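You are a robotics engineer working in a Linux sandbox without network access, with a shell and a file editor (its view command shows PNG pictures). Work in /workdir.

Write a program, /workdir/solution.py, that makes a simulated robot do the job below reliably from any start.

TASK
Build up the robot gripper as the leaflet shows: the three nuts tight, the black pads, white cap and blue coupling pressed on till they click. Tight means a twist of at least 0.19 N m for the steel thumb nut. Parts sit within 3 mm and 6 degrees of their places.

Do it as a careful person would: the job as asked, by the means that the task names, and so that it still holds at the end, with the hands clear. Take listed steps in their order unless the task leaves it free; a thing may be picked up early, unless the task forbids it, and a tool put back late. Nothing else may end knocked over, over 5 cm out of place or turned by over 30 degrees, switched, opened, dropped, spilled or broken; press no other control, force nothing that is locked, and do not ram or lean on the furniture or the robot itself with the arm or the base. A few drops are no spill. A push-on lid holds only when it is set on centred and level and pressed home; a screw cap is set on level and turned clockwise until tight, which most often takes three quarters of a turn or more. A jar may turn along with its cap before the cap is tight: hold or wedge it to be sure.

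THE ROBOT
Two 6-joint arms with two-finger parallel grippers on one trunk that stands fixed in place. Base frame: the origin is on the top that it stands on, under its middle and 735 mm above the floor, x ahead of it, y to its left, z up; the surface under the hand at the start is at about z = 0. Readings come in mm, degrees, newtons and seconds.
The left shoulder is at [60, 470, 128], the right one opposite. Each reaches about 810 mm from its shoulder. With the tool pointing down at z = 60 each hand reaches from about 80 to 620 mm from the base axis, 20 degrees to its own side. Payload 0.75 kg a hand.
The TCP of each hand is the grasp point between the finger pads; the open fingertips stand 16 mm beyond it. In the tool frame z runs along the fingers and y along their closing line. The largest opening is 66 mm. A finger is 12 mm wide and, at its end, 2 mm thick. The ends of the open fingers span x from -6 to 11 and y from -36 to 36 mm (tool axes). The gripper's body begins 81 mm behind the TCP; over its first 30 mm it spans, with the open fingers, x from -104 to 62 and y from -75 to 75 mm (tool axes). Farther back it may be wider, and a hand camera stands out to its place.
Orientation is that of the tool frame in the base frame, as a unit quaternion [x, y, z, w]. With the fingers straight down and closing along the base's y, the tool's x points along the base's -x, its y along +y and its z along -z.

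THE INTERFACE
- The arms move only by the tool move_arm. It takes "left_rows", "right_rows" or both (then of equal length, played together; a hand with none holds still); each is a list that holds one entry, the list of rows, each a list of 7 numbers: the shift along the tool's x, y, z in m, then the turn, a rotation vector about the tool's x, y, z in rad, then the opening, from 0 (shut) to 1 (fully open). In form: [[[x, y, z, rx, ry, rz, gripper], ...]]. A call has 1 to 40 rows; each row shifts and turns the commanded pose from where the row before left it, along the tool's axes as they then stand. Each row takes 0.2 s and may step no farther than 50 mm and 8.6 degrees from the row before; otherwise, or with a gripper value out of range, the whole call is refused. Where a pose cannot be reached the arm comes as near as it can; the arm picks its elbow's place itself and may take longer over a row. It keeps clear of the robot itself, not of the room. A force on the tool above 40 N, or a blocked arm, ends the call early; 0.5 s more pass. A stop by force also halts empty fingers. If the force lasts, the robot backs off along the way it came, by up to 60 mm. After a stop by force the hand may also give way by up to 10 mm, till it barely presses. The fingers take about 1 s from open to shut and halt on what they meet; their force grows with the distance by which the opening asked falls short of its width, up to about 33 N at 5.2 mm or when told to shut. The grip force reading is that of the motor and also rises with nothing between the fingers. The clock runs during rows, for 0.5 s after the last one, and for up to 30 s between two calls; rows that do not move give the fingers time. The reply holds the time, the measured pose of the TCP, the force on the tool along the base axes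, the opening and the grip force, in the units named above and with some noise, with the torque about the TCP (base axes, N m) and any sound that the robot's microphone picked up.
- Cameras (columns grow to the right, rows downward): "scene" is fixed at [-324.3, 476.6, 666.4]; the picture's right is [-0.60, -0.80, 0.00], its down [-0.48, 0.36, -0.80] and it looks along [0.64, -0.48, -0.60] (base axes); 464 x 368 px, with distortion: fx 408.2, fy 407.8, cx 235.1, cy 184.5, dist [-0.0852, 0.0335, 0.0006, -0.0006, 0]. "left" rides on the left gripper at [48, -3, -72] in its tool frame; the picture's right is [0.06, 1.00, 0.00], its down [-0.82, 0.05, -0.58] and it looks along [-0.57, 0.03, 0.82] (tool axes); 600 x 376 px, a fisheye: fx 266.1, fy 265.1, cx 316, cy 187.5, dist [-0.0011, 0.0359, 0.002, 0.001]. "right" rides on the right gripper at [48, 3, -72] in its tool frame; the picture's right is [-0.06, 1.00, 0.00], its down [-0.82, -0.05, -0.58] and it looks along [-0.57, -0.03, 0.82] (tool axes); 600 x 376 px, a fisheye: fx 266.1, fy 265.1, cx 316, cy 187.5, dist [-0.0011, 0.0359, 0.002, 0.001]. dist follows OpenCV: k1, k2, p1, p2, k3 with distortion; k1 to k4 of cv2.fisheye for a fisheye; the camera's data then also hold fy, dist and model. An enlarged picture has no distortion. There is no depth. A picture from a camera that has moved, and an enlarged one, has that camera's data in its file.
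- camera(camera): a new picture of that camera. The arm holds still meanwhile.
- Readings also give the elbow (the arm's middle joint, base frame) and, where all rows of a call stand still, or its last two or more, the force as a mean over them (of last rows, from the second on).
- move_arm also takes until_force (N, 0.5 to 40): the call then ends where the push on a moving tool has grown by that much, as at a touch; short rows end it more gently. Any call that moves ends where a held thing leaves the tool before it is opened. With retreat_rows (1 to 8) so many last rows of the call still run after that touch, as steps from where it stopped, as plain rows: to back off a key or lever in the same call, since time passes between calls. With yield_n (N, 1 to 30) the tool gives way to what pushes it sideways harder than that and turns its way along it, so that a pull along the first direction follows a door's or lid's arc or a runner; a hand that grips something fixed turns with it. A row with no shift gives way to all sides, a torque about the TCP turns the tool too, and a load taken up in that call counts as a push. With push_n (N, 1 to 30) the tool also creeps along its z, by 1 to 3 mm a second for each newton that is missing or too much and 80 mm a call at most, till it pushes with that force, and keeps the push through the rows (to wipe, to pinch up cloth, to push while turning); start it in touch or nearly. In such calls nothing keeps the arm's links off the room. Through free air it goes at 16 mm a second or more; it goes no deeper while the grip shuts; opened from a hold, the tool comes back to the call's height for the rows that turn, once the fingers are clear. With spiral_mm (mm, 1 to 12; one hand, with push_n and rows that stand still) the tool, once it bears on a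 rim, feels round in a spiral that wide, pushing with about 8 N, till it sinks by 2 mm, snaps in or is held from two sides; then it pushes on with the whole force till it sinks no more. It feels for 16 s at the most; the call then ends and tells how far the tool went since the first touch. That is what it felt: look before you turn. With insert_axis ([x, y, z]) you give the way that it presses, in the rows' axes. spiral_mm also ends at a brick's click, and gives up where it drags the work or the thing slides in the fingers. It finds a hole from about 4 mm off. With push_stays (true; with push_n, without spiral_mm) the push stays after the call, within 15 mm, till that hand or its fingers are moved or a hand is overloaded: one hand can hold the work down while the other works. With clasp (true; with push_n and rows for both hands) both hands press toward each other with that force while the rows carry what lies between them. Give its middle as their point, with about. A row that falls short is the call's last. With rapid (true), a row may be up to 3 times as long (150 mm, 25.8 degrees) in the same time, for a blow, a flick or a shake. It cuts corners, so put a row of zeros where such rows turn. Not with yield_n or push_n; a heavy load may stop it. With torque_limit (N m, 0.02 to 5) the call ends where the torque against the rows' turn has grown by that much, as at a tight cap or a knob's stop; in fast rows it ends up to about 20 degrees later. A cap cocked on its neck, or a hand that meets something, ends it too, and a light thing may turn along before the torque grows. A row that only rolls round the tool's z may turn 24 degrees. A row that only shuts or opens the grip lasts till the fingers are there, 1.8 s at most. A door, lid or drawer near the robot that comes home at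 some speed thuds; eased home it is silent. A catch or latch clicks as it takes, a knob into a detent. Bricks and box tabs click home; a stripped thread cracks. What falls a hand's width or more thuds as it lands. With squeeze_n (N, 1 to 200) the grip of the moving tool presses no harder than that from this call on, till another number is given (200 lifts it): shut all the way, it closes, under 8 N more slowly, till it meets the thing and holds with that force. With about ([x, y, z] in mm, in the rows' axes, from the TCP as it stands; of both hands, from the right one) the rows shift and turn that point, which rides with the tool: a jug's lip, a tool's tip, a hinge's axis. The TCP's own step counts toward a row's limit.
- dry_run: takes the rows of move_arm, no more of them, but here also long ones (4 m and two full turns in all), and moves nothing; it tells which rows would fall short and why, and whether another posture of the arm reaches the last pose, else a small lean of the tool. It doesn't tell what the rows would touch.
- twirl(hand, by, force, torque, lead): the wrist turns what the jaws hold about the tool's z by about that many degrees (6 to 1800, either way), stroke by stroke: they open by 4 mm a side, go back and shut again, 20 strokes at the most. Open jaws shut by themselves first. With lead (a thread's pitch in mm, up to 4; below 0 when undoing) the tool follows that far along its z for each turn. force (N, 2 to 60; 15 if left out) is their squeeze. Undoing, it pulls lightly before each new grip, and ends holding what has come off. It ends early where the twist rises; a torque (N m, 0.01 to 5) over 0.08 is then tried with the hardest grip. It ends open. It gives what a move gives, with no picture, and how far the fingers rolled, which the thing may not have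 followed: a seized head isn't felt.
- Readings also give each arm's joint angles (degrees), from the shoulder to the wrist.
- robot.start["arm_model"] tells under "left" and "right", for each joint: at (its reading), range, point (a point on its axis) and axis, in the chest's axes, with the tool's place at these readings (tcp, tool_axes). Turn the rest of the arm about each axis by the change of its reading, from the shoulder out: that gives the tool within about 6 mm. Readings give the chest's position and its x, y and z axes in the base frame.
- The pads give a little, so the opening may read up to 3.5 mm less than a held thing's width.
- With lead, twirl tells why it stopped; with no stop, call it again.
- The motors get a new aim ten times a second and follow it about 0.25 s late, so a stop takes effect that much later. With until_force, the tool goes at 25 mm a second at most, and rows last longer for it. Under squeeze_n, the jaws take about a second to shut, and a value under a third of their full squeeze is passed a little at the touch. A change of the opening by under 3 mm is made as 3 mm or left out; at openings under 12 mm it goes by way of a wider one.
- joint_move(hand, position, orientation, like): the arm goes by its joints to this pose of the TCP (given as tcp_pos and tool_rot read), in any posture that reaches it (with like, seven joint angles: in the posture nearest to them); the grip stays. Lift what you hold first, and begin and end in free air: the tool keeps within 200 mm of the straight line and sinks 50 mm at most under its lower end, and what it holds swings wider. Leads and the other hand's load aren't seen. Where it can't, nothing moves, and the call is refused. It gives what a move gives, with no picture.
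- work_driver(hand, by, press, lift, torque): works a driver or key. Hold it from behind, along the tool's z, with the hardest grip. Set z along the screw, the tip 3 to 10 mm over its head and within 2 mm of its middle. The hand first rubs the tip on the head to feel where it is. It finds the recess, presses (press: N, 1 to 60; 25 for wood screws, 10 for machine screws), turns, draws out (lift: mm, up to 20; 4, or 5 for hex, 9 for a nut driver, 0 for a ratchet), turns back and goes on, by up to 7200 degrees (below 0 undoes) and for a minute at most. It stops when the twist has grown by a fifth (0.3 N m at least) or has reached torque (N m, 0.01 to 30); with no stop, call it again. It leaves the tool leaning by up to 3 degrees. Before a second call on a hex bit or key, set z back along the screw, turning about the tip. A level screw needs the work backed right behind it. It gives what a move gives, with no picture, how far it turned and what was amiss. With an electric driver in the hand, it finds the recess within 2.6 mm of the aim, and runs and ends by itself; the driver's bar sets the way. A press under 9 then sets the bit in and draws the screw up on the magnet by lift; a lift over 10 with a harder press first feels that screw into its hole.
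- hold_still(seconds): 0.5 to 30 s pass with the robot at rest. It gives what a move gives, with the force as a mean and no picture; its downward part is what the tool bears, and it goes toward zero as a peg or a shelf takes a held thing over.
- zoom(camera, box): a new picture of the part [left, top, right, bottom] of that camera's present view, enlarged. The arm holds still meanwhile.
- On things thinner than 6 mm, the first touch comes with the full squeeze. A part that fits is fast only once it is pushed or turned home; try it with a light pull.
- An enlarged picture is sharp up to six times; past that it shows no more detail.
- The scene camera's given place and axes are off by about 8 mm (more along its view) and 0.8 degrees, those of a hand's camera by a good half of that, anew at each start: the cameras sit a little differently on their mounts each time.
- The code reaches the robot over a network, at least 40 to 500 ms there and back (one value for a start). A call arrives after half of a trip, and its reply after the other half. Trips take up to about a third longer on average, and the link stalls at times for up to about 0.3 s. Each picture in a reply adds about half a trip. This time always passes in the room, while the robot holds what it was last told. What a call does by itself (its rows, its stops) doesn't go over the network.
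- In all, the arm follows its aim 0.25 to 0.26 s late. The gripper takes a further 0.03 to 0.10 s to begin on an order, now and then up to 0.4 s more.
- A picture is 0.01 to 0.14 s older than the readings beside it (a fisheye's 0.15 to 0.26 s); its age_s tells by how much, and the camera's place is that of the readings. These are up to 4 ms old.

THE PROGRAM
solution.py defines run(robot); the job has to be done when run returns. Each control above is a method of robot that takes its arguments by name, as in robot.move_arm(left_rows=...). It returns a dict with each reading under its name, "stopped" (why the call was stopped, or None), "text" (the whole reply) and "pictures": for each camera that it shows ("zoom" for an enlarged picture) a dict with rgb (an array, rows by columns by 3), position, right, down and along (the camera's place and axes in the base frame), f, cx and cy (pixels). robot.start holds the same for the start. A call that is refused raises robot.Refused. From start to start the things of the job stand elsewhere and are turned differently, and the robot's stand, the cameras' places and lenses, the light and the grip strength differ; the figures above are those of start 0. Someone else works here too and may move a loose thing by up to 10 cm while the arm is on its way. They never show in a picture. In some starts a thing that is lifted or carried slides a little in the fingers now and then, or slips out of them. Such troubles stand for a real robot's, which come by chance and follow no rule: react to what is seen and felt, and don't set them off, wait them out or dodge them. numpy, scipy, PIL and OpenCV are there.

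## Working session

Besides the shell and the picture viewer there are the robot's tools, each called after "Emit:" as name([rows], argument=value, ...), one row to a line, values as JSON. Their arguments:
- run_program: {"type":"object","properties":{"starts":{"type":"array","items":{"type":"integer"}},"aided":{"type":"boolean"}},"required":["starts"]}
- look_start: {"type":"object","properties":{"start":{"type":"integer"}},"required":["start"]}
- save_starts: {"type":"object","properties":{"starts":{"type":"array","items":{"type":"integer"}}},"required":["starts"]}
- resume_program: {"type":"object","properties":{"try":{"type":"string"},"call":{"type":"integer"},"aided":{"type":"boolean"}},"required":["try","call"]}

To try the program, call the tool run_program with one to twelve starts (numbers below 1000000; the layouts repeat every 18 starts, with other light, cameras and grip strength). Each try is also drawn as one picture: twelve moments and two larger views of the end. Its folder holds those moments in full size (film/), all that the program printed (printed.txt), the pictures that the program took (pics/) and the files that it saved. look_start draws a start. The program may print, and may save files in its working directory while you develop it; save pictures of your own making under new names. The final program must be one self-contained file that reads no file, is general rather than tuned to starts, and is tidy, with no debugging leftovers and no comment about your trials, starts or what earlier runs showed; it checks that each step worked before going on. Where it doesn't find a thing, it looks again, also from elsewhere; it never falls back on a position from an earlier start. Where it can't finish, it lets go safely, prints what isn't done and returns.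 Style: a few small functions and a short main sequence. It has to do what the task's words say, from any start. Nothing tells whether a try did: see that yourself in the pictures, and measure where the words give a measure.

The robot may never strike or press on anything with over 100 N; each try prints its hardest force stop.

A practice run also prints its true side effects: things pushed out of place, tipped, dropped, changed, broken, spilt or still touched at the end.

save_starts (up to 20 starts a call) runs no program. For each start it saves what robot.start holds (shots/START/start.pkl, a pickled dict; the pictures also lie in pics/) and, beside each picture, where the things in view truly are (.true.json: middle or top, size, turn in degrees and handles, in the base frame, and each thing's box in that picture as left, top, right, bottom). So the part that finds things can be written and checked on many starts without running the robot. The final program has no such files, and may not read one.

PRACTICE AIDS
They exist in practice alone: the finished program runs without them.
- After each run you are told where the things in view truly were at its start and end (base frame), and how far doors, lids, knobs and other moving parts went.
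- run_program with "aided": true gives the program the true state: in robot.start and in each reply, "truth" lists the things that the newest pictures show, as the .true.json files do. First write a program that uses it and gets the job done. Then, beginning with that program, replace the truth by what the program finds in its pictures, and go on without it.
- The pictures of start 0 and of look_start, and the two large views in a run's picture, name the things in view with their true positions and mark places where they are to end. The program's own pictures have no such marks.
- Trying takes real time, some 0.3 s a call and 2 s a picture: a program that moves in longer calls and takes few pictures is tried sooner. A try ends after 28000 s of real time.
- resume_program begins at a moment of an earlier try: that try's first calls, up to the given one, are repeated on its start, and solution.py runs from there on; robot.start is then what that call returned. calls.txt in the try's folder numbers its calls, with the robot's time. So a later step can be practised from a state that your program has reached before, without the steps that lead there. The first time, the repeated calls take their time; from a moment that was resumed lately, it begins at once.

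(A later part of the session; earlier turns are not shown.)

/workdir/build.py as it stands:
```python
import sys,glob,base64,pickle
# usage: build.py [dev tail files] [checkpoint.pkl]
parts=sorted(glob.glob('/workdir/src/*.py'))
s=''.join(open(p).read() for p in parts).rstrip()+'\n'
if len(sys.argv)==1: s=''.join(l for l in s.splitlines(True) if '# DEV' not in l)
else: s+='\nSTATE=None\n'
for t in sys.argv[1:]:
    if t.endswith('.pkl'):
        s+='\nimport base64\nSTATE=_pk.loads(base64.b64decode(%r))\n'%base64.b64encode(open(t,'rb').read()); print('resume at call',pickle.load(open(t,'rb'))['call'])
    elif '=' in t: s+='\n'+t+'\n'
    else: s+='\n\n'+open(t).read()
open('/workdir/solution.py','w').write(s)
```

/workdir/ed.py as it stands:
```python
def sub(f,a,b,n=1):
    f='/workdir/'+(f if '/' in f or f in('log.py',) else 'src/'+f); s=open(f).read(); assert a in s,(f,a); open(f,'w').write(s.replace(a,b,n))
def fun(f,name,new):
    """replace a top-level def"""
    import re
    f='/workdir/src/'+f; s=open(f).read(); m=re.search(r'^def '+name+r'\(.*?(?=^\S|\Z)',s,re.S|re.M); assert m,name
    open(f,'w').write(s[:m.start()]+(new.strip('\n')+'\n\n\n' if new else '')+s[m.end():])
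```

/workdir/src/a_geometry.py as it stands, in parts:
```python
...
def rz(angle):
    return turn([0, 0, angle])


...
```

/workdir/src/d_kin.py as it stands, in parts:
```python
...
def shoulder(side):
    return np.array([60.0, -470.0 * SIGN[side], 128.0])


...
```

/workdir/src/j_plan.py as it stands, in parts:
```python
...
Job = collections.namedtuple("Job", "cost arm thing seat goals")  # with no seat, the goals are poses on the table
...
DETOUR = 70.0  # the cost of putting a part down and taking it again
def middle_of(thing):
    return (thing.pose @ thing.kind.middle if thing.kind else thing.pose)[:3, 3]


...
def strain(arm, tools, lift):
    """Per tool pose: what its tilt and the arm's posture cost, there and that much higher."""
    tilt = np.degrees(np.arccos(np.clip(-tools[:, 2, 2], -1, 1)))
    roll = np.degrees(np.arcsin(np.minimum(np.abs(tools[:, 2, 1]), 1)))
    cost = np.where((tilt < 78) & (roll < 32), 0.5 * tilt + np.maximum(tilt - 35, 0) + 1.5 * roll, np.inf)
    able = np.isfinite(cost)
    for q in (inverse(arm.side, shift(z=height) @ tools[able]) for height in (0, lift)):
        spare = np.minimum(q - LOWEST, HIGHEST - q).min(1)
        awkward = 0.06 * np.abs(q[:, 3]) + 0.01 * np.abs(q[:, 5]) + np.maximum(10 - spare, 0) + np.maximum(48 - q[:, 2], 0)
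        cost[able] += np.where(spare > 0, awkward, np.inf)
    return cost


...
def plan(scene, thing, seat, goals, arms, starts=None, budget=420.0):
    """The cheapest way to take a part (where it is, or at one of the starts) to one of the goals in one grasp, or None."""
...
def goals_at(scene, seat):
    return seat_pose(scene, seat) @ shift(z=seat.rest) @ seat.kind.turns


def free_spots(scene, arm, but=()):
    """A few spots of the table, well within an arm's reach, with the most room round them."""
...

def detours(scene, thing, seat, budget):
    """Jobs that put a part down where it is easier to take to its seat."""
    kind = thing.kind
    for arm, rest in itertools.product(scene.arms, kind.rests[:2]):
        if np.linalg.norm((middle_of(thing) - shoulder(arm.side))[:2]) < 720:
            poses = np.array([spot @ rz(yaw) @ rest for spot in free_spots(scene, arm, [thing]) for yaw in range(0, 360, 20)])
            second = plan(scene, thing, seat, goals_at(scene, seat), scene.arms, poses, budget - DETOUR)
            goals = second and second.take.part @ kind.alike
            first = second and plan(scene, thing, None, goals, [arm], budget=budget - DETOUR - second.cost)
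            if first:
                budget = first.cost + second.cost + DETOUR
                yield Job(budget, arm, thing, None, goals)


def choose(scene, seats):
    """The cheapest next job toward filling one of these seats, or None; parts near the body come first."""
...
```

```bash
cd /workdir && python3 - <<'E'
from ed import *
fun('j_plan.py','detours','''
def detours(scene, thing, seat, budget):
    """Jobs that put a part down where it is easiest to take to its seat, or at least in the clear."""
    kind = thing.kind
    for arm, rest in itertools.product(scene.arms, kind.rests[:2]):
        if np.linalg.norm((middle_of(thing) - shoulder(arm.side))[:2]) > 720:
            continue
        poses = np.array([spot @ rz(yaw) @ rest for spot in free_spots(scene, arm, [thing]) for yaw in range(0, 360, 20)])
        second = plan(scene, thing, seat, goals_at(scene, seat), scene.arms, poses, budget - DETOUR)
        for goals, extra in ((second.take.part @ kind.alike, DETOUR), (poses, 2 * DETOUR)) if second else ():
            first = plan(scene, thing, None, goals, [arm], budget=budget - extra - second.cost)
            if first:
                budget = first.cost + second.cost + extra
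                yield Job(budget, arm, thing, None, goals)
''')
sub('j_plan.py','(tilt < 78)','(tilt < 64)')
E
export OMP_NUM_THREADS=1; (c=100 python3 t20.py 012_start0 012_start5 013_start4 > v/p0.txt 2>&1 &); c=100 python3 t20.py 013_start11 013_start13 013_start8; cat v/p0.txt
cat > x5.py <<'E'
UNTIL=14
E
python3 build.py log.py x5.py
```

```text
013_start11 [3, 3, 3, 4, 1, 1, 1, 1, 3]
   brass dowel 1 205 [163.  49.] left cost 205 g27 w10 take 34 tilt 30 open 12 put 144 tilt 60 open 12 camz 0.9  5.3 s
   black pad None 269 [ 262. -121.] right cost 123 g37 w16.5 take 79 tilt 15 open 5 put 8 tilt 15 open 12 camz 0.3 [  87. -219.] 11.8 s
013_start13 [3, 3, 3, 3, 1, 1, 1, 1, 3]
   red finger None 238 [297.  75.] left cost 89 g47 w22 take 26 tilt 31 open 8 put 16 tilt 31 open 12 camz 0.5 [330. 220.] 9.6 s
   thumb nut None 89 [ 551. -302.] right cost 19 g0 w26 take 11 tilt 15 open 12 put 8 tilt 15 open 12 camz 0.3 [110. -40.] 0.4 s
   black pad None 163 [ 201. -312.] right cost 17 g0 w16.5 take 17 tilt 0 open 12 put 0 tilt 0 open 12 camz -0.0 [  87. -219.] 2.2 s
013_start8 [3, 3, 3, 3, 1, 1, 1, 1, 3]
   black pad None 200 [ 219. -286.] right cost 56 g30 w39 take 25 tilt 0 open 8 put 2 tilt 0 open 12 camz 0.0 [  87. -219.] 7.6 s
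   black pad None 225 [274.  75.] left cost 76 g14 w16.5 take 8 tilt 15 open 12 put 55 tilt 21 open 8 camz -0.2 [ 87. 179.] 7.0 s
012_start0 [3, 3, 3, 3, 1, 1, 1, 1, 3]
   blue coupling None 192 [ 284. -106.] right cost 192 g67 w16 take 87 tilt 45 open 5 put 38 tilt 45 open 12 camz 0.7  4.1 s
   black pad None 181 [451. -68.] right cost 35 g30 w39 take 3 tilt 0 open 12 put 2 tilt 0 open 12 camz -0.0 [  87. -219.] 3.6 s
012_start5 [3, 3, 3, 3, 1, 1, 1, 1, 3]
   thumb nut None 99 [ 110. -332.] right cost 29 g0 w26 take 21 tilt 15 open 12 put 8 tilt 15 open 12 camz 0.3 [130. -40.] 0.3 s
   blue coupling None 146 [380. -93.] right cost 3 g0 w16 take 1 tilt 0 open 12 put 2 tilt 0 open 12 camz -0.0 [  88. -253.] 4.8 s
   black pad None 176 [ 191. -228.] right cost 30 g24 w16.5 take 7 tilt 0 open 8 put 0 tilt 0 open 12 camz -0.0 [  87. -219.] 7.6 s
   black pad None 184 [ 214. -329.] right cost 38 g0 w16.5 take 38 tilt 0 open 5 put 0 tilt 0 open 12 camz -0.0 [  87. -219.] 2.2 s
013_start4 [3, 3, 3, 3, 1, 1, 1, 1, 3]
   base jaw None 147 [377. -41.] right cost 49 g25 w48 take 12 tilt 16 open 12 put 12 tilt 16 open 12 camz -0.3 [130.  40.] 5.3 s
   thumb nut None 79 [ 257. -115.] right cost 9 g0 w26 take 5 tilt 8 open 12 put 4 tilt 8 open 12 camz -0.1 [ 430. -160.] 0.8 s
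   blue coupling None 173 [ 72. -55.] left cost 29 g10 w16 take 11 tilt 15 open 12 put 8 tilt 15 open 12 camz -0.3 [ 88. 173.] 4.1 s
   black pad None 145 [441. -63.] right cost 2 g0 w16.5 take 2 tilt 0 open 12 put 0 tilt 0 open 12 camz -0.0 [  87. -219.] 6.1 s
   black pad None 165 [435.   8.] left cost 17 g0 w16.5 take 9 tilt 15 open 12 put 8 tilt 15 open 12 camz -0.3 [ 87. 179.] 3.2 s
```

Emit:
run_program(starts=[0,4,7,13])

```text
start 0: the program ran to its end; ended at 1727 s after 735 calls; force stops 0; side effects: none; picture: runs/022_start0/film.png
truly, at the start (base frame, mm): base jaw middle [220.0, 97.0, 24.0], turned 54.0 degrees; brass dowel middle [421.0, 1.0, 11.0], turned -7.0 degrees; gripper finger middle [338.0, 81.0, 8.0], turned 155.0 degrees; base jaw middle [118.0, 67.0, 24.0], turned 112.0 degrees; brass dowel middle [414.0, -269.0, 11.0], turned 69.0 degrees; gripper finger middle [134.0, 195.0, 8.0], turned 8.0 degrees; base jaw middle [123.0, 291.0, 24.0], turned 121.0 degrees; brass dowel middle [401.0, -82.0, 11.0], turned -19.0 degrees; gripper finger middle [289.0, 229.0, 8.0], turned -119.0 degrees; ejector spring middle [406.0, 132.0, 13.0], turned 19.0 degrees; ejector star middle [482.0, 225.0, 4.0], turned 20.0 degrees; steel thumb nut middle [342.0, -416.0, 8.0], turned 156.0 degrees; grip pad middle [432.0, -189.0, 8.0], turned 59.0 degrees; steel thumb nut middle [448.0, -361.0, 8.0], turned 74.0 degrees; grip pad middle [351.0, -350.0, 8.0], turned -129.0 degrees; steel thumb nut middle [343.0, -165.0, 8.0], turned 56.0 degrees
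truly, at the end (base frame, mm): base jaw middle [339.0, -20.0, 70.0], turned 1.0 degrees; brass dowel middle [328.0, -20.0, 66.0], turned 7.0 degrees; gripper finger middle [261.0, -61.0, 73.0], turned -120.0 degrees; base jaw middle [258.0, 27.0, 70.0], turned 121.0 degrees; brass dowel middle [263.0, -57.0, 66.0], turned 99.0 degrees; gripper finger middle [332.0, -21.0, 73.0], turned 0.0 degrees; base jaw middle [258.0, -67.0, 70.0], turned -120.0 degrees; brass dowel middle [264.0, 17.0, 66.0], turned 29.0 degrees; gripper finger middle [261.0, 20.0, 73.0], turned 120.0 degrees; ejector spring middle [285.0, -20.0, 71.0], turned -129.0 degrees; ejector star middle [277.0, -20.0, 88.0], turned -90.0 degrees; steel thumb nut middle [252.0, 37.0, 85.0], turned -162.0 degrees; grip pad middle [432.0, -189.0, 8.0], turned 59.0 degrees; steel thumb nut middle [252.0, -77.0, 85.0], turned 120.0 degrees; grip pad middle [351.0, -350.0, 8.0], turned -129.0 degrees; steel thumb nut middle [351.0, -20.0, 85.0], turned 57.0 degrees
Not done: blue coupling, white cap, black pad 1, black pad 2, black pad 3

start 4: the program ran to its end; ended at 1626 s after 712 calls; force stops 0; side effects: none; picture: runs/022_start4/film.png
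truly, at the start (base frame, mm): base jaw middle [382.0, -40.0, 24.0], turned 63.0 degrees; brass dowel middle [399.0, -261.0, 11.0], turned -153.0 degrees; gripper finger middle [380.0, -132.0, 8.0], turned 21.0 degrees; base jaw middle [159.0, 97.0, 24.0], turned -41.0 degrees; brass dowel middle [284.0, -359.0, 11.0], turned 117.0 degrees; gripper finger middle [273.0, 240.0, 8.0], turned -91.0 degrees; base jaw middle [339.0, 228.0, 24.0], turned -23.0 degrees; brass dowel middle [189.0, -325.0, 11.0], turned 39.0 degrees; gripper finger middle [427.0, 147.0, 8.0], turned 100.0 degrees; ejector spring middle [348.0, -197.0, 13.0], turned 88.0 degrees; ejector star middle [318.0, 138.0, 4.0], turned -12.0 degrees; steel thumb nut middle [446.0, -151.0, 8.0], turned 96.0 degrees; grip pad middle [443.0, -63.0, 8.0], turned -27.0 degrees; steel thumb nut middle [259.0, -115.0, 8.0], turned -28.0 degrees; grip pad middle [439.0, 8.0, 8.0], turned 155.0 degrees; steel thumb nut middle [154.0, -253.0, 8.0], turned 0.0 degrees
truly, at the end (base frame, mm): base jaw middle [258.0, -67.0, 70.0], turned -120.0 degrees; brass dowel middle [263.0, -57.0, 66.0], turned -125.0 degrees; gripper finger middle [332.0, -20.0, 73.0], turned 2.0 degrees; base jaw middle [258.0, 27.0, 70.0], turned 119.0 degrees; brass dowel middle [263.0, 17.0, 66.0], turned 175.0 degrees; gripper finger middle [262.0, -61.0, 73.0], turned -120.0 degrees; base jaw middle [339.0, -20.0, 70.0], turned 1.0 degrees; brass dowel middle [328.0, -20.0, 66.0], turned 30.0 degrees; gripper finger middle [261.0, 20.0, 73.0], turned 120.0 degrees; ejector spring middle [285.0, -21.0, 71.0], turned 118.0 degrees; ejector star middle [277.0, -20.0, 88.0], turned -90.0 degrees; steel thumb nut middle [351.0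, -20.0, 85.0], turned 97.0 degrees; grip pad middle [443.0, -63.0, 8.0], turned -27.0 degrees; steel thumb nut middle [252.0, -77.0, 85.0], turned -45.0 degrees; grip pad middle [439.0, 8.0, 8.0], turned 155.0 degrees; steel thumb nut middle [252.0, 37.0, 85.0], turned 0.0 degrees
Not done: blue coupling, white cap, black pad 1, black pad 2, black pad 3

start 7: the program ran to its end; ended at 1637 s after 686 calls; force stops 0; side effects: none; picture: runs/022_start7/film.png
truly, at the start (base frame, mm): base jaw middle [220.0, 282.0, 24.0], turned -111.0 degrees; brass dowel middle [470.0, -246.0, 11.0], turned -72.0 degrees; gripper finger middle [410.0, 84.0, 8.0], turned 16.0 degrees; base jaw middle [434.0, -30.0, 24.0], turned -9.0 degrees; brass dowel middle [372.0, 36.0, 11.0], turned -176.0 degrees; gripper finger middle [116.0, 85.0, 8.0], turned 170.0 degrees; base jaw middle [147.0, -13.0, 24.0], turned 114.0 degrees; brass dowel middle [508.0, -277.0, 11.0], turned 112.0 degrees; gripper finger middle [69.0, 165.0, 8.0], turned -178.0 degrees; ejector spring middle [385.0, -174.0, 13.0], turned 60.0 degrees; ejector star middle [243.0, 180.0, 4.0], turned 159.0 degrees; steel thumb nut middle [395.0, -299.0, 8.0], turned 106.0 degrees; grip pad middle [453.0, -291.0, 8.0], turned 135.0 degrees; steel thumb nut middle [233.0, -379.0, 8.0], turned -65.0 degrees; grip pad middle [449.0, -134.0, 8.0], turned 91.0 degrees; steel thumb nut middle [140.0, -86.0, 8.0], turned -43.0 degrees
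truly, at the end (base frame, mm): base jaw middle [339.0, -20.0, 70.0], turned 0.0 degrees; brass dowel middle [328.0, -20.0, 66.0], turned -45.0 degrees; gripper finger middle [262.0, 21.0, 73.0], turned 121.0 degrees; base jaw middle [258.0, -67.0, 70.0], turned -119.0 degrees; brass dowel middle [264.0, 18.0, 66.0], turned 89.0 degrees; gripper finger middle [262.0, -61.0, 73.0], turned -120.0 degrees; base jaw middle [258.0, 27.0, 70.0], turned 120.0 degrees; brass dowel middle [264.0, -57.0, 66.0], turned 157.0 degrees; gripper finger middle [333.0, -21.0, 73.0], turned 0.0 degrees; ejector spring middle [286.0, -21.0, 71.0], turned 173.0 degrees; ejector star middle [289.0, -14.0, 88.0], turned 150.0 degrees; steel thumb nut middle [252.0, 37.0, 85.0], turned 138.0 degrees; grip pad middle [453.0, -291.0, 8.0], turned 135.0 degrees; steel thumb nut middle [252.0, -77.0, 85.0], turned -56.0 degrees; grip pad middle [449.0, -134.0, 8.0], turned 91.0 degrees; steel thumb nut middle [351.0, -20.0, 85.0], turned -71.0 degrees
Not done: blue coupling, white cap, black pad 1, black pad 2, black pad 3

start 13: the program did not end by itself; ended at 144 s after 67 calls; force stops 0; side effects: none; picture: runs/022_start13/film.png
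truly, at the start (base frame, mm): base jaw middle [56.0, 77.0, 24.0], turned 175.0 degrees; brass dowel middle [425.0, -283.0, 11.0], turned 95.0 degrees; gripper finger middle [188.0, 312.0, 8.0], turned -166.0 degrees; base jaw middle [313.0, 141.0, 24.0], turned 158.0 degrees; brass dowel middle [178.0, 64.0, 11.0], turned -31.0 degrees; gripper finger middle [297.0, 73.0, 8.0], turned 19.0 degrees; base jaw middle [438.0, 128.0, 24.0], turned -94.0 degrees; brass dowel middle [149.0, -279.0, 11.0], turned 10.0 degrees; gripper finger middle [407.0, 19.0, 8.0], turned -160.0 degrees; ejector spring middle [325.0, -423.0, 13.0], turned -91.0 degrees; ejector star middle [458.0, 268.0, 4.0], turned 50.0 degrees; steel thumb nut middle [547.0, -309.0, 8.0], turned 80.0 degrees; grip pad middle [445.0, -214.0, 8.0], turned -31.0 degrees; steel thumb nut middle [311.0, -127.0, 8.0], turned -111.0 degrees; grip pad middle [376.0, -400.0, 8.0], turned -106.0 degrees; steel thumb nut middle [406.0, -47.0, 8.0], turned -106.0 degrees
truly, at the end (base frame, mm): base jaw middle [56.0, 77.0, 24.0], turned 175.0 degrees; brass dowel middle [425.0, -283.0, 11.0], turned 95.0 degrees; gripper finger middle [188.0, 312.0, 8.0], turned -166.0 degrees; base jaw middle [313.0, 141.0, 24.0], turned 158.0 degrees; brass dowel middle [178.0, 64.0, 11.0], turned -31.0 degrees; gripper finger middle [297.0, 73.0, 8.0], turned 19.0 degrees; base jaw middle [438.0, 128.0, 24.0], turned -94.0 degrees; brass dowel middle [149.0, -279.0, 11.0], turned 10.0 degrees; gripper finger middle [407.0, 19.0, 8.0], turned -160.0 degrees; ejector spring middle [325.0, -423.0, 13.0], turned -91.0 degrees; ejector star middle [458.0, 268.0, 4.0], turned 50.0 degrees; steel thumb nut middle [547.0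, -309.0, 8.0], turned 80.0 degrees; grip pad middle [445.0, -214.0, 8.0], turned -31.0 degrees; steel thumb nut middle [311.0, -127.0, 8.0], turned -111.0 degrees; grip pad middle [376.0, -400.0, 8.0], turned -106.0 degrees; steel thumb nut middle [406.0, -47.0, 8.0], turned -106.0 degrees
```

```bash
cd /workdir; cat runs/022_start13/printed.txt | tail -5; tail -3 runs/022_start13/log.txt; free -m; dmesg 2>/dev/null | tail -3; for s in 0 4 7; do echo "--- $s"; grep -c BLOCKED runs/022_start$s/log.txt; grep 'MISHAP\|TEXT\|==\|BLOCKED' runs/022_start$s/log.txt | cut -c1-150; grep CHECKPOINT runs/022_start$s/log.txt | tail -1; done
```

```text
[67]    patch 32 [407. -44.] 827 thumb nut 0.87 1.0 (np.float64(0.7), 1.51, 1.0)
[67]    patch 32 [151.  19.] 516 white cap 0.83 0.75 (np.float64(0.92), 1.9, 1.0)
[67]    patch 32 [ 311. -125.] 539 thumb nut 0.86 1.0 (np.float64(0.82), 1.32, 1.0)
               total        used        free      shared  buff/cache   available
Mem:            3984         304        3576          13         325        3680
Swap:              0           0           0
--- 0
1
[1] TEXT right joints allow a turn about the tool's z of: [170.0, -170.0]
[2] TEXT left joints allow a turn about the tool's z of: [160.0, -180.0]
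[4] TEXT left joints allow a turn about the tool's z of: [20.0, -320.0]
[6] TEXT left joints allow a turn about the tool's z of: [20.0, -320.0]
[8] TEXT left joints allow a turn about the tool's z of: [170.0, -170.0]
[10] TEXT left joints allow a turn about the tool's z of: [190.0, -160.0]
[12] TEXT left joints allow a turn about the tool's z of: [310.0, -40.0]
[14] TEXT left joints allow a turn about the tool's z of: [330.0, -10.0]
[16] TEXT left joints allow a turn about the tool's z of: [330.0, -10.0]
[18] TEXT left joints allow a turn about the tool's z of: [170.0, -170.0]
[19] TEXT right joints allow a turn about the tool's z of: [150.0, -200.0]
[21] TEXT right joints allow a turn about the tool's z of: [10.0, -340.0]
[23] TEXT right joints allow a turn about the tool's z of: [30.0, -310.0]
[25] TEXT right joints allow a turn about the tool's z of: [130.0, -210.0]
[27] TEXT right joints allow a turn about the tool's z of: [140.0, -200.0]
[29] TEXT right joints allow a turn about the tool's z of: [40.0, -310.0]
[31] TEXT right joints allow a turn about the tool's z of: [10.0, -330.0]
[33] TEXT right joints allow a turn about the tool's z of: [10.0, -330.0]
[35] TEXT right joints allow a turn about the tool's z of: [80.0, -270.0]
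[37] TEXT right joints allow a turn about the tool's z of: [160.0, -190.0]
[39] TEXT right joints allow a turn about the tool's z of: [240.0, -100.0]
[41] TEXT right joints allow a turn about the tool's z of: [290.0, -50.0]
[43] TEXT right joints allow a turn about the tool's z of: [300.0, -40.0]
[45] TEXT right joints allow a turn about the tool's z of: [240.0, -100.0]
[47] TEXT right joints allow a turn about the tool's z of: [130.0, -210.0]
[49] TEXT right joints allow a turn about the tool's z of: [40.0, -300.0]
[51] TEXT right joints allow a turn about the tool's z of: [50.0, -290.0]
[53] TEXT right joints allow a turn about the tool's z of: [100.0, -240.0]
[55] TEXT right joints allow a turn about the tool's z of: [170.0, -170.0]
[56] TEXT left joints allow a turn about the tool's z of: [170.0, -170.0]
[58] TEXT left joints allow a turn about the tool's z of: [250.0, -90.0]
[60] TEXT left joints allow a turn about the tool's z of: [290.0, -60.0]
[62] TEXT left joints allow a turn about the tool's z of: [210.0, -130.0]
[64] TEXT left joints allow a turn about the tool's z of: [130.0, -210.0]
[66] TEXT left joints allow a turn about the tool's z of: [50.0, -300.0]
[68] TEXT left joints allow a turn about the tool's z of: [50.0, -290.0]
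[69] == base jaw base jaw 2 left 29 [115.7   69.17  22.87]
[70] TEXT left joints allow a turn about the tool's z of: [170.0, -170.0]
[72] TEXT left joints allow a turn about the tool's z of: [180.0, -160.0]
[73] TEXT left joints allow a turn about the tool's z of: [180.0, -160.0]
[75] TEXT left joints allow a turn about the tool's z of: [180.0, -160.0]
[76] TEXT left joints allow a turn about the tool's z of: [180.0, -160.0]
[77] TEXT left joints allow a turn about the tool's z of: [180.0, -160.0]
[78] TEXT left joints allow a turn about the tool's z of: [180.0, -160.0]
[79] TEXT left joints allow a turn about the tool's z of: [180.0, -160.0]
[80] TEXT left joints allow a turn about the tool's z of: [180.0, -160.0]
[81] TEXT left joints allow a turn about the tool's z of: [180.0, -160.0]
[82] TEXT left joints allow a turn about the tool's z of: [180.0, -160.0]
[83] TEXT left joints allow a turn about the tool's z of: [180.0, -160.0]
[85] TEXT left joints allow a turn about the tool's z of: [180.0, -170.0]
[88] TEXT left joints allow a turn about the tool's z of: [180.0, -170.0]
[89] TEXT left joints allow a turn about the tool's z of: [180.0, -170.0]
[90] TEXT left joints allow a turn about the tool's z of: [180.0, -170.0]
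[91] TEXT left joints allow a turn about the tool's z of: [180.0, -170.0]
[94] TEXT left joints allow a turn about the tool's z of: [180.0, -170.0]
[95] TEXT left joints allow a turn about the tool's z of: [180.0, -170.0]
[96] TEXT left joints allow a turn about the tool's z of: [180.0, -170.0]
[97] TEXT left joints allow a turn about the tool's z of: [180.0, -170.0]
[99] TEXT left joints allow a turn about the tool's z of: [180.0, -170.0]
[100] TEXT left joints allow a turn about the tool's z of: [180.0, -170.0]
[101] TEXT left joints allow a turn about the tool's z of: [180.0, -170.0]
[102] TEXT left joints allow a turn about the tool's z of: [180.0, -170.0]
[103] TEXT left joints allow a turn about the tool's z of: [180.0, -170.0]
[104] TEXT left joints allow a turn about the tool's z of: [180.0, -170.0]
[105] == base jaw base jaw 1 left 42 [216.55  98.21  23.28]
[106] TEXT left joints allow a turn about the tool's z of: [180.0, -170.0]
[108] TEXT left joints allow a turn about the tool's z of: [110.0, -230.0]
[109] TEXT left joints allow a turn about the tool's z of: [110.0, -230.0]
[111] TEXT left joints allow a turn about the tool's z of: [110.0, -230.0]
[112] TEXT left joints allow a turn about the tool's z of: [110.0, -230.0]
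[113] TEXT left joints allow a turn about the tool's z of: [110.0, -230.0]
[114] TEXT left joints allow a turn about the tool's z of: [110.0, -230.0]
[116] TEXT left joints allow a turn about the tool's z of: [50.0, -290.0]
[119] TEXT left joints allow a turn about the tool's z of: [50.0, -290.0]
[120] TEXT left joints allow a turn about the tool's z of: [50.0, -290.0]
[123] TEXT left joints allow a turn about the tool's z of: [50.0, -290.0]
[124] TEXT left joints allow a turn about the tool's z of: [50.0, -290.0]
[125] TEXT left joints allow a turn about the tool's z of: [50.0, -290.0]
[126] TEXT left joints allow a turn about the tool's z of: [50.0, -290.0]
[127] TEXT left joints allow a turn about the tool's z of: [50.0, -290.0]
[128] TEXT left joints allow a turn about the tool's z of: [50.0, -290.0]
[130] TEXT left joints allow a turn about the tool's z of: [50.0, -290.0]
[132] TEXT left joints allow a turn about the tool's z of: [50.0, -290.0]
[133] TEXT left joints allow a turn about the tool's z of: [50.0, -290.0]
[134] TEXT left joints allow a turn about the tool's z of: [50.0, -290.0]
[135] TEXT left joints allow a turn about the tool's z of: [50.0, -290.0]
[136] TEXT left joints allow a turn about the tool's z of: [50.0, -290.0]
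[137] == base jaw base jaw 3 left 56 [120.47 293.04  22.89]
[138] TEXT left joints allow a turn about the tool's z of: [190.0, -150.0]
[140] TEXT left joints allow a turn about the tool's z of: [180.0, -160.0]
[141] TEXT left joints allow a turn about the tool's z of: [180.0, -160.0]
[143] TEXT left joints allow a turn about the tool's z of: [180.0, -160.0]
[144] TEXT left joints allow a turn about the tool's z of: [180.0, -160.0]
[145] TEXT left joints allow a turn about the tool's z of: [180.0, -160.0]
[146] TEXT left joints allow a turn about the tool's z of: [180.0, -160.0]
[148] TEXT left joints allow a turn about the tool's z of: [300.0, -50.0]
[151] TEXT left joints allow a turn about the tool's z of: [300.0, -50.0]
[152] TEXT left joints allow a turn about the tool's z of: [300.0, -50.0]
[153] TEXT left joints allow a turn about the tool's z of: [300.0, -50.0]
[154] TEXT left joints allow a turn about the tool's z of: [300.0, -50.0]
[155] TEXT left joints allow a turn about the tool's z of: [300.0, -50.0]
[158] TEXT left joints allow a turn about the tool's z of: [300.0, -50.0]
[159] TEXT left joints allow a turn about the tool's z of: [300.0, -50.0]
[160] TEXT left joints allow a turn about the tool's z of: [300.0, -50.0]
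[161] TEXT left joints allow a turn about the tool's z of: [300.0, -50.0]
[162] TEXT left joints allow a turn about the tool's z of: [300.0, -50.0]
[163] == brass dowel brass dowel 3 right 22 [ 413.5  -263.25   10.12]
[164] TEXT left joints allow a turn about the tool's z of: [170.0, -170.0]
[165] TEXT right joints allow a turn about the tool's z of: [60.0, -290.0]
[167] TEXT right joints allow a turn about the tool's z of: [170.0, -170.0]
[168] TEXT right joints allow a turn about the tool's z of: [170.0, -170.0]
[170] TEXT right joints allow a turn about the tool's z of: [170.0, -170.0]
[171] TEXT right joints allow a turn about the tool's z of: [170.0, -170.0]
[172] TEXT right joints allow a turn about the tool's z of: [170.0, -170.0]
[173] TEXT right joints allow a turn about the tool's z of: [170.0, -170.0]
[174] TEXT right joints allow a turn about the tool's z of: [170.0, -170.0]
[175] TEXT right joints allow a turn about the tool's z of: [170.0, -170.0]
[176] TEXT right joints allow a turn about the tool's z of: [170.0, -170.0]
[178] TEXT right joints allow a turn about the tool's z of: [170.0, -170.0]
[181] TEXT right joints allow a turn about the tool's z of: [170.0, -170.0]
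[182] TEXT right joints allow a turn about the tool's z of: [170.0, -170.0]
[185] TEXT right joints allow a turn about the tool's z of: [170.0, -170.0]
[186] TEXT right joints allow a turn about the tool's z of: [170.0, -170.0]
[187] TEXT right joints allow a turn about the tool's z of: [170.0, -170.0]
[188] TEXT right joints allow a turn about the tool's z of: [170.0, -170.0]
[189] TEXT right joints allow a turn about the tool's z of: [170.0, -170.0]
[190] == brass dowel brass dowel 2 right 23 [399.57 -78.47  10.8 ]
[191] TEXT right joints allow a turn about the tool's z of: [290.0, -50.0]
[193] TEXT right joints allow a turn about the tool's z of: [170.0, -170.0]
[194] TEXT right joints allow a turn about the tool's z of: [170.0, -170.0]
[196] TEXT right joints allow a turn about the tool's z of: [170.0, -170.0]
[197] TEXT right joints allow a turn about the tool's z of: [170.0, -170.0]
[198] TEXT right joints allow a turn about the tool's z of: [170.0, -170.0]
[199] TEXT right joints allow a turn about the tool's z of: [170.0, -170.0]
[200] TEXT right joints allow a turn about the tool's z of: [170.0, -170.0]
[201] TEXT right joints allow a turn about the tool's z of: [170.0, -170.0]
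[203] TEXT right joints allow a turn about the tool's z of: [190.0, -150.0]
[206] TEXT right joints allow a turn about the tool's z of: [190.0, -150.0]
[207] TEXT right joints allow a turn about the tool's z of: [190.0, -150.0]
[208] TEXT right joints allow a turn about the tool's z of: [190.0, -150.0]
[211] TEXT right joints allow a turn about the tool's z of: [190.0, -150.0]
[212] TEXT right joints allow a turn about the tool's z of: [190.0, -150.0]
[212]     BLOCKED
[213] TEXT right joints allow a turn about the tool's z of: [190.0, -150.0]
[216] TEXT right joints allow a turn about the tool's z of: [190.0, -150.0]
[217] TEXT right joints allow a turn about the tool's z of: [190.0, -150.0]
[218] TEXT right joints allow a turn about the tool's z of: [190.0, -150.0]
[221] TEXT right joints allow a turn about the tool's z of: [190.0, -150.0]
[222] TEXT right joints allow a turn about the tool's z of: [190.0, -150.0]
[223] TEXT right joints allow a turn about the tool's z of: [190.0, -150.0]
[224] TEXT right joints allow a turn about the tool's z of: [190.0, -150.0]
[225] TEXT right joints allow a turn about the tool's z of: [190.0, -150.0]
[226] == brass dowel brass dowel 1 left 38 [418.42   2.01  10.62]
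[227] TEXT right joints allow a turn about the tool's z of: [170.0, -170.0]
[228] TEXT left joints allow a turn about the tool's z of: [320.0, -20.0]
[230] TEXT left joints allow a turn about the tool's z of: [160.0, -180.0]
[231] TEXT left joints allow a turn about the tool's z of: [160.0, -180.0]
[233] TEXT left joints allow a turn about the tool's z of: [160.0, -180.0]
[234] TEXT left joints allow a turn about the tool's z of: [160.0, -180.0]
[235] TEXT left joints allow a turn about the tool's z of: [160.0, -180.0]
[236] TEXT left joints allow a turn about the tool's z of: [160.0, -180.0]
[237] TEXT left joints allow a turn about the tool's z of: [160.0, -180.0]
[238] TEXT left joints allow a turn about the tool's z of: [160.0, -180.0]
[240] TEXT left joints allow a turn about the tool's z of: [190.0, -150.0]
[243] TEXT left joints allow a turn about the tool's z of: [190.0, -150.0]
[244] TEXT left joints allow a turn about the tool's z of: [190.0, -150.0]
[245] TEXT left joints allow a turn about the tool's z of: [190.0, -150.0]
[246] TEXT left joints allow a turn about the tool's z of: [190.0, -160.0]
[247] TEXT left joints allow a turn about the tool's z of: [190.0, -150.0]
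[248] TEXT left joints allow a turn about the tool's z of: [190.0, -160.0]
[251] TEXT left joints allow a turn about the tool's z of: [190.0, -160.0]
[253] TEXT left joints allow a turn about the tool's z of: [190.0, -150.0]
[254] TEXT left joints allow a turn about the tool's z of: [190.0, -160.0]
[255] TEXT left joints allow a turn about the tool's z of: [190.0, -150.0]
[256] TEXT left joints allow a turn about the tool's z of: [190.0, -160.0]
[257] TEXT left joints allow a turn about the tool's z of: [190.0, -160.0]
[258] == red finger red finger 2 left 3 [286.25 230.97   7.05]
[259] TEXT left joints allow a turn about the tool's z of: [160.0, -180.0]
[261] TEXT left joints allow a turn about the tool's z of: [280.0, -70.0]
[262] TEXT left joints allow a turn about the tool's z of: [280.0, -70.0]
[264] TEXT left joints allow a turn about the tool's z of: [280.0, -70.0]
[265] TEXT left joints allow a turn about the tool's z of: [280.0, -70.0]
[266] TEXT left joints allow a turn about the tool's z of: [280.0, -70.0]
[267] TEXT left joints allow a turn about the tool's z of: [280.0, -70.0]
[268] TEXT left joints allow a turn about the tool's z of: [280.0, -70.0]
[269] TEXT left joints allow a turn about the tool's z of: [280.0, -70.0]
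[271] TEXT left joints allow a turn about the tool's z of: [180.0, -170.0]
[274] TEXT left joints allow a turn about the tool's z of: [180.0, -170.0]
[275] TEXT left joints allow a turn about the tool's z of: [180.0, -170.0]
[278] TEXT left joints allow a turn about the tool's z of: [180.0, -170.0]
[279] TEXT left joints allow a turn about the tool's z of: [180.0, -170.0]
[280] TEXT left joints allow a turn about the tool's z of: [180.0, -170.0]
[281] TEXT left joints allow a turn about the tool's z of: [180.0, -170.0]
[282] TEXT left joints allow a turn about the tool's z of: [180.0, -170.0]
[283] TEXT left joints allow a turn about the tool's z of: [180.0, -170.0]
[284] TEXT left joints allow a turn about the tool's z of: [180.0, -170.0]
[285] TEXT left joints allow a turn about the tool's z of: [180.0, -170.0]
< truncated lines 207-1466 >
...about the tool's z of: [180.0, -170.0]
[449] TEXT right joints allow a turn about the tool's z of: [180.0, -170.0]
[450] TEXT right joints allow a turn about the tool's z of: [180.0, -170.0]
[451] TEXT right joints allow a turn about the tool's z of: [10.0, -330.0]
[452] TEXT right joints allow a turn about the tool's z of: [10.0, -330.0]
[453] TEXT right joints allow a turn about the tool's z of: [330.0, -10.0]
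[455] TEXT right joints allow a turn about the tool's z of: [330.0, -20.0]
[456] TEXT right joints allow a turn about the tool's z of: [330.0, -20.0]
[457] TEXT right joints allow a turn about the tool's z of: [330.0, -20.0]
[458] TEXT right joints allow a turn about the tool's z of: [10.0, -330.0]
[459] TEXT right joints allow a turn about the tool's z of: [10.0, -330.0]
[460] TEXT right joints allow a turn about the tool's z of: [10.0, -330.0]
[461] TEXT right joints allow a turn about the tool's z of: [330.0, -20.0]
[463] TEXT right joints allow a turn about the tool's z of: [330.0, -20.0]
[464] TEXT right joints allow a turn about the tool's z of: [330.0, -20.0]
[465] TEXT right joints allow a turn about the tool's z of: [330.0, -20.0]
[466] TEXT right joints allow a turn about the tool's z of: [10.0, -330.0]
[467] TEXT right joints allow a turn about the tool's z of: [10.0, -330.0]
[468] TEXT right joints allow a turn about the tool's z of: [10.0, -330.0]
[469] TEXT right joints allow a turn about the tool's z of: [330.0, -20.0]
[471] TEXT right joints allow a turn about the tool's z of: [330.0, -20.0]
[472] TEXT right joints allow a turn about the tool's z of: [330.0, -20.0]
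[473] TEXT right joints allow a turn about the tool's z of: [330.0, -20.0]
[474] TEXT right joints allow a turn about the tool's z of: [10.0, -330.0]
[475] TEXT right joints allow a turn about the tool's z of: [10.0, -330.0]
[476] TEXT right joints allow a turn about the tool's z of: [10.0, -330.0]
[477] TEXT right joints allow a turn about the tool's z of: [330.0, -20.0]
[479] TEXT right joints allow a turn about the tool's z of: [330.0, -20.0]
[480] TEXT right joints allow a turn about the tool's z of: [330.0, -20.0]
[481] TEXT right joints allow a turn about the tool's z of: [330.0, -20.0]
[482] TEXT right joints allow a turn about the tool's z of: [10.0, -330.0]
[483] TEXT right joints allow a turn about the tool's z of: [10.0, -330.0]
[484] TEXT right joints allow a turn about the tool's z of: [10.0, -330.0]
[485] TEXT right joints allow a turn about the tool's z of: [330.0, -20.0]
[487] TEXT right joints allow a turn about the tool's z of: [330.0, -20.0]
[488] TEXT right joints allow a turn about the tool's z of: [330.0, -10.0]
[489] TEXT right joints allow a turn about the tool's z of: [330.0, -10.0]
[490] TEXT right joints allow a turn about the tool's z of: [330.0, -10.0]
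[491] TEXT right joints allow a turn about the tool's z of: [10.0, -330.0]
[492] TEXT right joints allow a turn about the tool's z of: [10.0, -330.0]
[493] TEXT right joints allow a turn about the tool's z of: [10.0, -330.0]
[494] TEXT right joints allow a turn about the tool's z of: [330.0, -10.0]
[496] TEXT right joints allow a turn about the tool's z of: [330.0, -10.0]
[497] TEXT right joints allow a turn about the tool's z of: [330.0, -10.0]
[498] TEXT right joints allow a turn about the tool's z of: [330.0, -10.0]
[499] TEXT right joints allow a turn about the tool's z of: [10.0, -330.0]
[500] TEXT right joints allow a turn about the tool's z of: [10.0, -330.0]
[501] TEXT right joints allow a turn about the tool's z of: [10.0, -330.0]
[502] TEXT right joints allow a turn about the tool's z of: [330.0, -10.0]
[504] TEXT right joints allow a turn about the tool's z of: [330.0, -20.0]
[505] TEXT right joints allow a turn about the tool's z of: [330.0, -20.0]
[506] TEXT right joints allow a turn about the tool's z of: [330.0, -20.0]
[507] TEXT right joints allow a turn about the tool's z of: [200.0, -140.0]
[508] TEXT right joints allow a turn about the tool's z of: [200.0, -140.0]
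[509] TEXT right joints allow a turn about the tool's z of: [200.0, -140.0]
[510] TEXT right joints allow a turn about the tool's z of: [290.0, -50.0]
[512] TEXT right joints allow a turn about the tool's z of: [290.0, -50.0]
[513] TEXT right joints allow a turn about the tool's z of: [290.0, -60.0]
[514] TEXT right joints allow a turn about the tool's z of: [290.0, -60.0]
[515] TEXT right joints allow a turn about the tool's z of: [280.0, -60.0]
[516] TEXT right joints allow a turn about the tool's z of: [280.0, -60.0]
[517] TEXT right joints allow a turn about the tool's z of: [280.0, -60.0]
[518] TEXT right joints allow a turn about the tool's z of: [280.0, -60.0]
[519] TEXT right joints allow a turn about the tool's z of: [280.0, -60.0]
[520] TEXT right joints allow a turn about the tool's z of: [280.0, -60.0]
[521] TEXT right joints allow a turn about the tool's z of: [280.0, -60.0]
[522] TEXT right joints allow a turn about the tool's z of: [280.0, -60.0]
[523] == thumb nut thumb nut 3 right 18 [ 229.33 -378.7     7.97]
[524] TEXT right joints allow a turn about the tool's z of: [220.0, -120.0]
[526] TEXT right joints allow a turn about the tool's z of: [170.0, -170.0]
[527] TEXT right joints allow a turn about the tool's z of: [170.0, -170.0]
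[529] TEXT right joints allow a turn about the tool's z of: [170.0, -170.0]
[530] TEXT right joints allow a turn about the tool's z of: [170.0, -170.0]
[531] TEXT right joints allow a turn about the tool's z of: [170.0, -170.0]
[532] TEXT right joints allow a turn about the tool's z of: [170.0, -170.0]
[533] TEXT right joints allow a turn about the tool's z of: [170.0, -170.0]
[535] TEXT right joints allow a turn about the tool's z of: [160.0, -180.0]
[538] TEXT right joints allow a turn about the tool's z of: [160.0, -180.0]
[539] TEXT right joints allow a turn about the tool's z of: [160.0, -180.0]
[542] TEXT right joints allow a turn about the tool's z of: [160.0, -180.0]
[544] TEXT right joints allow a turn about the tool's z of: [160.0, -180.0]
[545] TEXT right joints allow a turn about the tool's z of: [160.0, -180.0]
[546] TEXT right joints allow a turn about the tool's z of: [160.0, -180.0]
[547] TEXT right joints allow a turn about the tool's z of: [10.0, -330.0]
[548] TEXT right joints allow a turn about the tool's z of: [10.0, -330.0]
[549] TEXT right joints allow a turn about the tool's z of: [330.0, -20.0]
[551] TEXT right joints allow a turn about the tool's z of: [330.0, -20.0]
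[552] TEXT right joints allow a turn about the tool's z of: [330.0, -20.0]
[553] TEXT right joints allow a turn about the tool's z of: [10.0, -330.0]
[554] TEXT right joints allow a turn about the tool's z of: [10.0, -330.0]
[555] TEXT right joints allow a turn about the tool's z of: [10.0, -330.0]
[556] TEXT right joints allow a turn about the tool's z of: [330.0, -20.0]
[558] TEXT right joints allow a turn about the tool's z of: [330.0, -20.0]
[559] TEXT right joints allow a turn about the tool's z of: [330.0, -20.0]
[560] TEXT right joints allow a turn about the tool's z of: [330.0, -20.0]
[561] TEXT right joints allow a turn about the tool's z of: [10.0, -330.0]
[562] TEXT right joints allow a turn about the tool's z of: [10.0, -330.0]
[563] TEXT right joints allow a turn about the tool's z of: [10.0, -330.0]
[564] TEXT right joints allow a turn about the tool's z of: [330.0, -20.0]
[566] TEXT right joints allow a turn about the tool's z of: [330.0, -20.0]
[567] TEXT right joints allow a turn about the tool's z of: [330.0, -20.0]
[568] TEXT right joints allow a turn about the tool's z of: [330.0, -20.0]
[569] TEXT right joints allow a turn about the tool's z of: [330.0, -20.0]
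[570] TEXT right joints allow a turn about the tool's z of: [10.0, -330.0]
[571] TEXT right joints allow a turn about the tool's z of: [10.0, -330.0]
[572] TEXT right joints allow a turn about the tool's z of: [10.0, -330.0]
[573] TEXT right joints allow a turn about the tool's z of: [330.0, -20.0]
[575] TEXT right joints allow a turn about the tool's z of: [330.0, -20.0]
[576] TEXT right joints allow a turn about the tool's z of: [330.0, -20.0]
[577] TEXT right joints allow a turn about the tool's z of: [10.0, -330.0]
[578] TEXT right joints allow a turn about the tool's z of: [10.0, -330.0]
[579] TEXT right joints allow a turn about the tool's z of: [10.0, -330.0]
[580] TEXT right joints allow a turn about the tool's z of: [330.0, -20.0]
[582] TEXT right joints allow a turn about the tool's z of: [330.0, -20.0]
[583] TEXT right joints allow a turn about the tool's z of: [330.0, -20.0]
[584] TEXT right joints allow a turn about the tool's z of: [10.0, -330.0]
[585] TEXT right joints allow a turn about the tool's z of: [10.0, -330.0]
[586] TEXT right joints allow a turn about the tool's z of: [10.0, -330.0]
[587] TEXT right joints allow a turn about the tool's z of: [330.0, -20.0]
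[589] TEXT right joints allow a turn about the tool's z of: [330.0, -20.0]
[590] TEXT right joints allow a turn about the tool's z of: [330.0, -20.0]
[591] TEXT right joints allow a turn about the tool's z of: [10.0, -330.0]
[592] TEXT right joints allow a turn about the tool's z of: [10.0, -330.0]
[593] TEXT right joints allow a turn about the tool's z of: [10.0, -330.0]
[594] TEXT right joints allow a turn about the tool's z of: [330.0, -20.0]
[596] TEXT right joints allow a turn about the tool's z of: [330.0, -20.0]
[597] TEXT right joints allow a turn about the tool's z of: [330.0, -20.0]
[598] TEXT right joints allow a turn about the tool's z of: [190.0, -150.0]
[599] TEXT right joints allow a turn about the tool's z of: [190.0, -150.0]
[600] TEXT right joints allow a turn about the tool's z of: [190.0, -150.0]
[601] TEXT right joints allow a turn about the tool's z of: [290.0, -50.0]
[603] TEXT right joints allow a turn about the tool's z of: [290.0, -50.0]
[604] TEXT right joints allow a turn about the tool's z of: [290.0, -60.0]
[605] TEXT right joints allow a turn about the tool's z of: [290.0, -60.0]
[606] TEXT right joints allow a turn about the tool's z of: [280.0, -60.0]
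[607] TEXT right joints allow a turn about the tool's z of: [280.0, -60.0]
[608] TEXT right joints allow a turn about the tool's z of: [280.0, -60.0]
[609] TEXT right joints allow a turn about the tool's z of: [280.0, -60.0]
[610] TEXT right joints allow a turn about the tool's z of: [280.0, -60.0]
[611] TEXT right joints allow a turn about the tool's z of: [280.0, -70.0]
[612] TEXT right joints allow a turn about the tool's z of: [270.0, -70.0]
[613] TEXT right joints allow a turn about the tool's z of: [270.0, -70.0]
[614] TEXT right joints allow a turn about the tool's z of: [270.0, -70.0]
[615] TEXT right joints allow a turn about the tool's z of: [270.0, -70.0]
[616] TEXT right joints allow a turn about the tool's z of: [270.0, -70.0]
[617] TEXT right joints allow a turn about the tool's z of: [270.0, -70.0]
[618] TEXT right joints allow a turn about the tool's z of: [270.0, -70.0]
[619] TEXT right joints allow a turn about the tool's z of: [270.0, -70.0]
[620] == spring spring right 5 [ 380.44 -173.3    12.54]
[621] TEXT right joints allow a turn about the tool's z of: [250.0, -90.0]
[623] TEXT right joints allow a turn about the tool's z of: [170.0, -170.0]
[624] TEXT right joints allow a turn about the tool's z of: [170.0, -170.0]
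[626] TEXT right joints allow a turn about the tool's z of: [170.0, -170.0]
[627] TEXT right joints allow a turn about the tool's z of: [170.0, -170.0]
[628] TEXT right joints allow a turn about the tool's z of: [170.0, -170.0]
[629] TEXT right joints allow a turn about the tool's z of: [170.0, -170.0]
[630] TEXT right joints allow a turn about the tool's z of: [170.0, -170.0]
[631] TEXT right joints allow a turn about the tool's z of: [170.0, -170.0]
[633] TEXT right joints allow a turn about the tool's z of: [250.0, -90.0]
[636] TEXT right joints allow a turn about the tool's z of: [250.0, -90.0]
[637] TEXT right joints allow a turn about the tool's z of: [250.0, -90.0]
[640] TEXT right joints allow a turn about the tool's z of: [250.0, -90.0]
[641] TEXT right joints allow a turn about the tool's z of: [250.0, -90.0]
[642] TEXT right joints allow a turn about the tool's z of: [250.0, -90.0]
[643] TEXT right joints allow a turn about the tool's z of: [250.0, -90.0]
[644] TEXT right joints allow a turn about the tool's z of: [250.0, -90.0]
[645] TEXT right joints allow a turn about the tool's z of: [250.0, -90.0]
[646] TEXT right joints allow a turn about the tool's z of: [250.0, -90.0]
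[647] TEXT right joints allow a turn about the tool's z of: [250.0, -90.0]
[648] TEXT right joints allow a turn about the tool's z of: [250.0, -90.0]
[649] TEXT right joints allow a turn about the tool's z of: [250.0, -90.0]
[650] TEXT right joints allow a turn about the tool's z of: [250.0, -90.0]
[651] TEXT right joints allow a turn about the tool's z of: [250.0, -90.0]
[652] == yellow star yellow star left 4 [238.   172.     3.75]
[653] TEXT right joints allow a turn about the tool's z of: [170.0, -170.0]
[654] TEXT left joints allow a turn about the tool's z of: [240.0, -110.0]
[656] TEXT left joints allow a turn about the tool's z of: [120.0, -220.0]
[657] TEXT left joints allow a turn about the tool's z of: [120.0, -220.0]
[659] TEXT left joints allow a turn about the tool's z of: [120.0, -220.0]
[660] TEXT left joints allow a turn about the tool's z of: [120.0, -220.0]
[661] TEXT left joints allow a turn about the tool's z of: [120.0, -220.0]
[662] TEXT left joints allow a turn about the tool's z of: [120.0, -220.0]
[663] TEXT left joints allow a turn about the tool's z of: [120.0, -220.0]
[664] TEXT left joints allow a turn about the tool's z of: [120.0, -220.0]
[666] TEXT left joints allow a turn about the tool's z of: [120.0, -230.0]
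[669] TEXT left joints allow a turn about the tool's z of: [120.0, -230.0]
[670] TEXT left joints allow a turn about the tool's z of: [120.0, -230.0]
[671] TEXT left joints allow a turn about the tool's z of: [120.0, -230.0]
[672] TEXT left joints allow a turn about the tool's z of: [120.0, -220.0]
[675] TEXT left joints allow a turn about the tool's z of: [120.0, -220.0]
[677] TEXT left joints allow a turn about the tool's z of: [120.0, -220.0]
[678] TEXT left joints allow a turn about the tool's z of: [120.0, -220.0]
[679] TEXT left joints allow a turn about the tool's z of: [120.0, -220.0]
[680] TEXT left joints allow a turn about the tool's z of: [120.0, -220.0]
[681] TEXT left joints allow a turn about the tool's z of: [120.0, -230.0]
[682] TEXT left joints allow a turn about the tool's z of: [120.0, -230.0]
[683] TEXT left joints allow a turn about the tool's z of: [120.0, -220.0]
[685] TEXT left joints allow a turn about the tool's z of: [170.0, -170.0]
[686] TEXT right joints allow a turn about the tool's z of: [170.0, -170.0]
[684] CHECKPOINT 14 t 1627.7 1568.8 cpu 176
```

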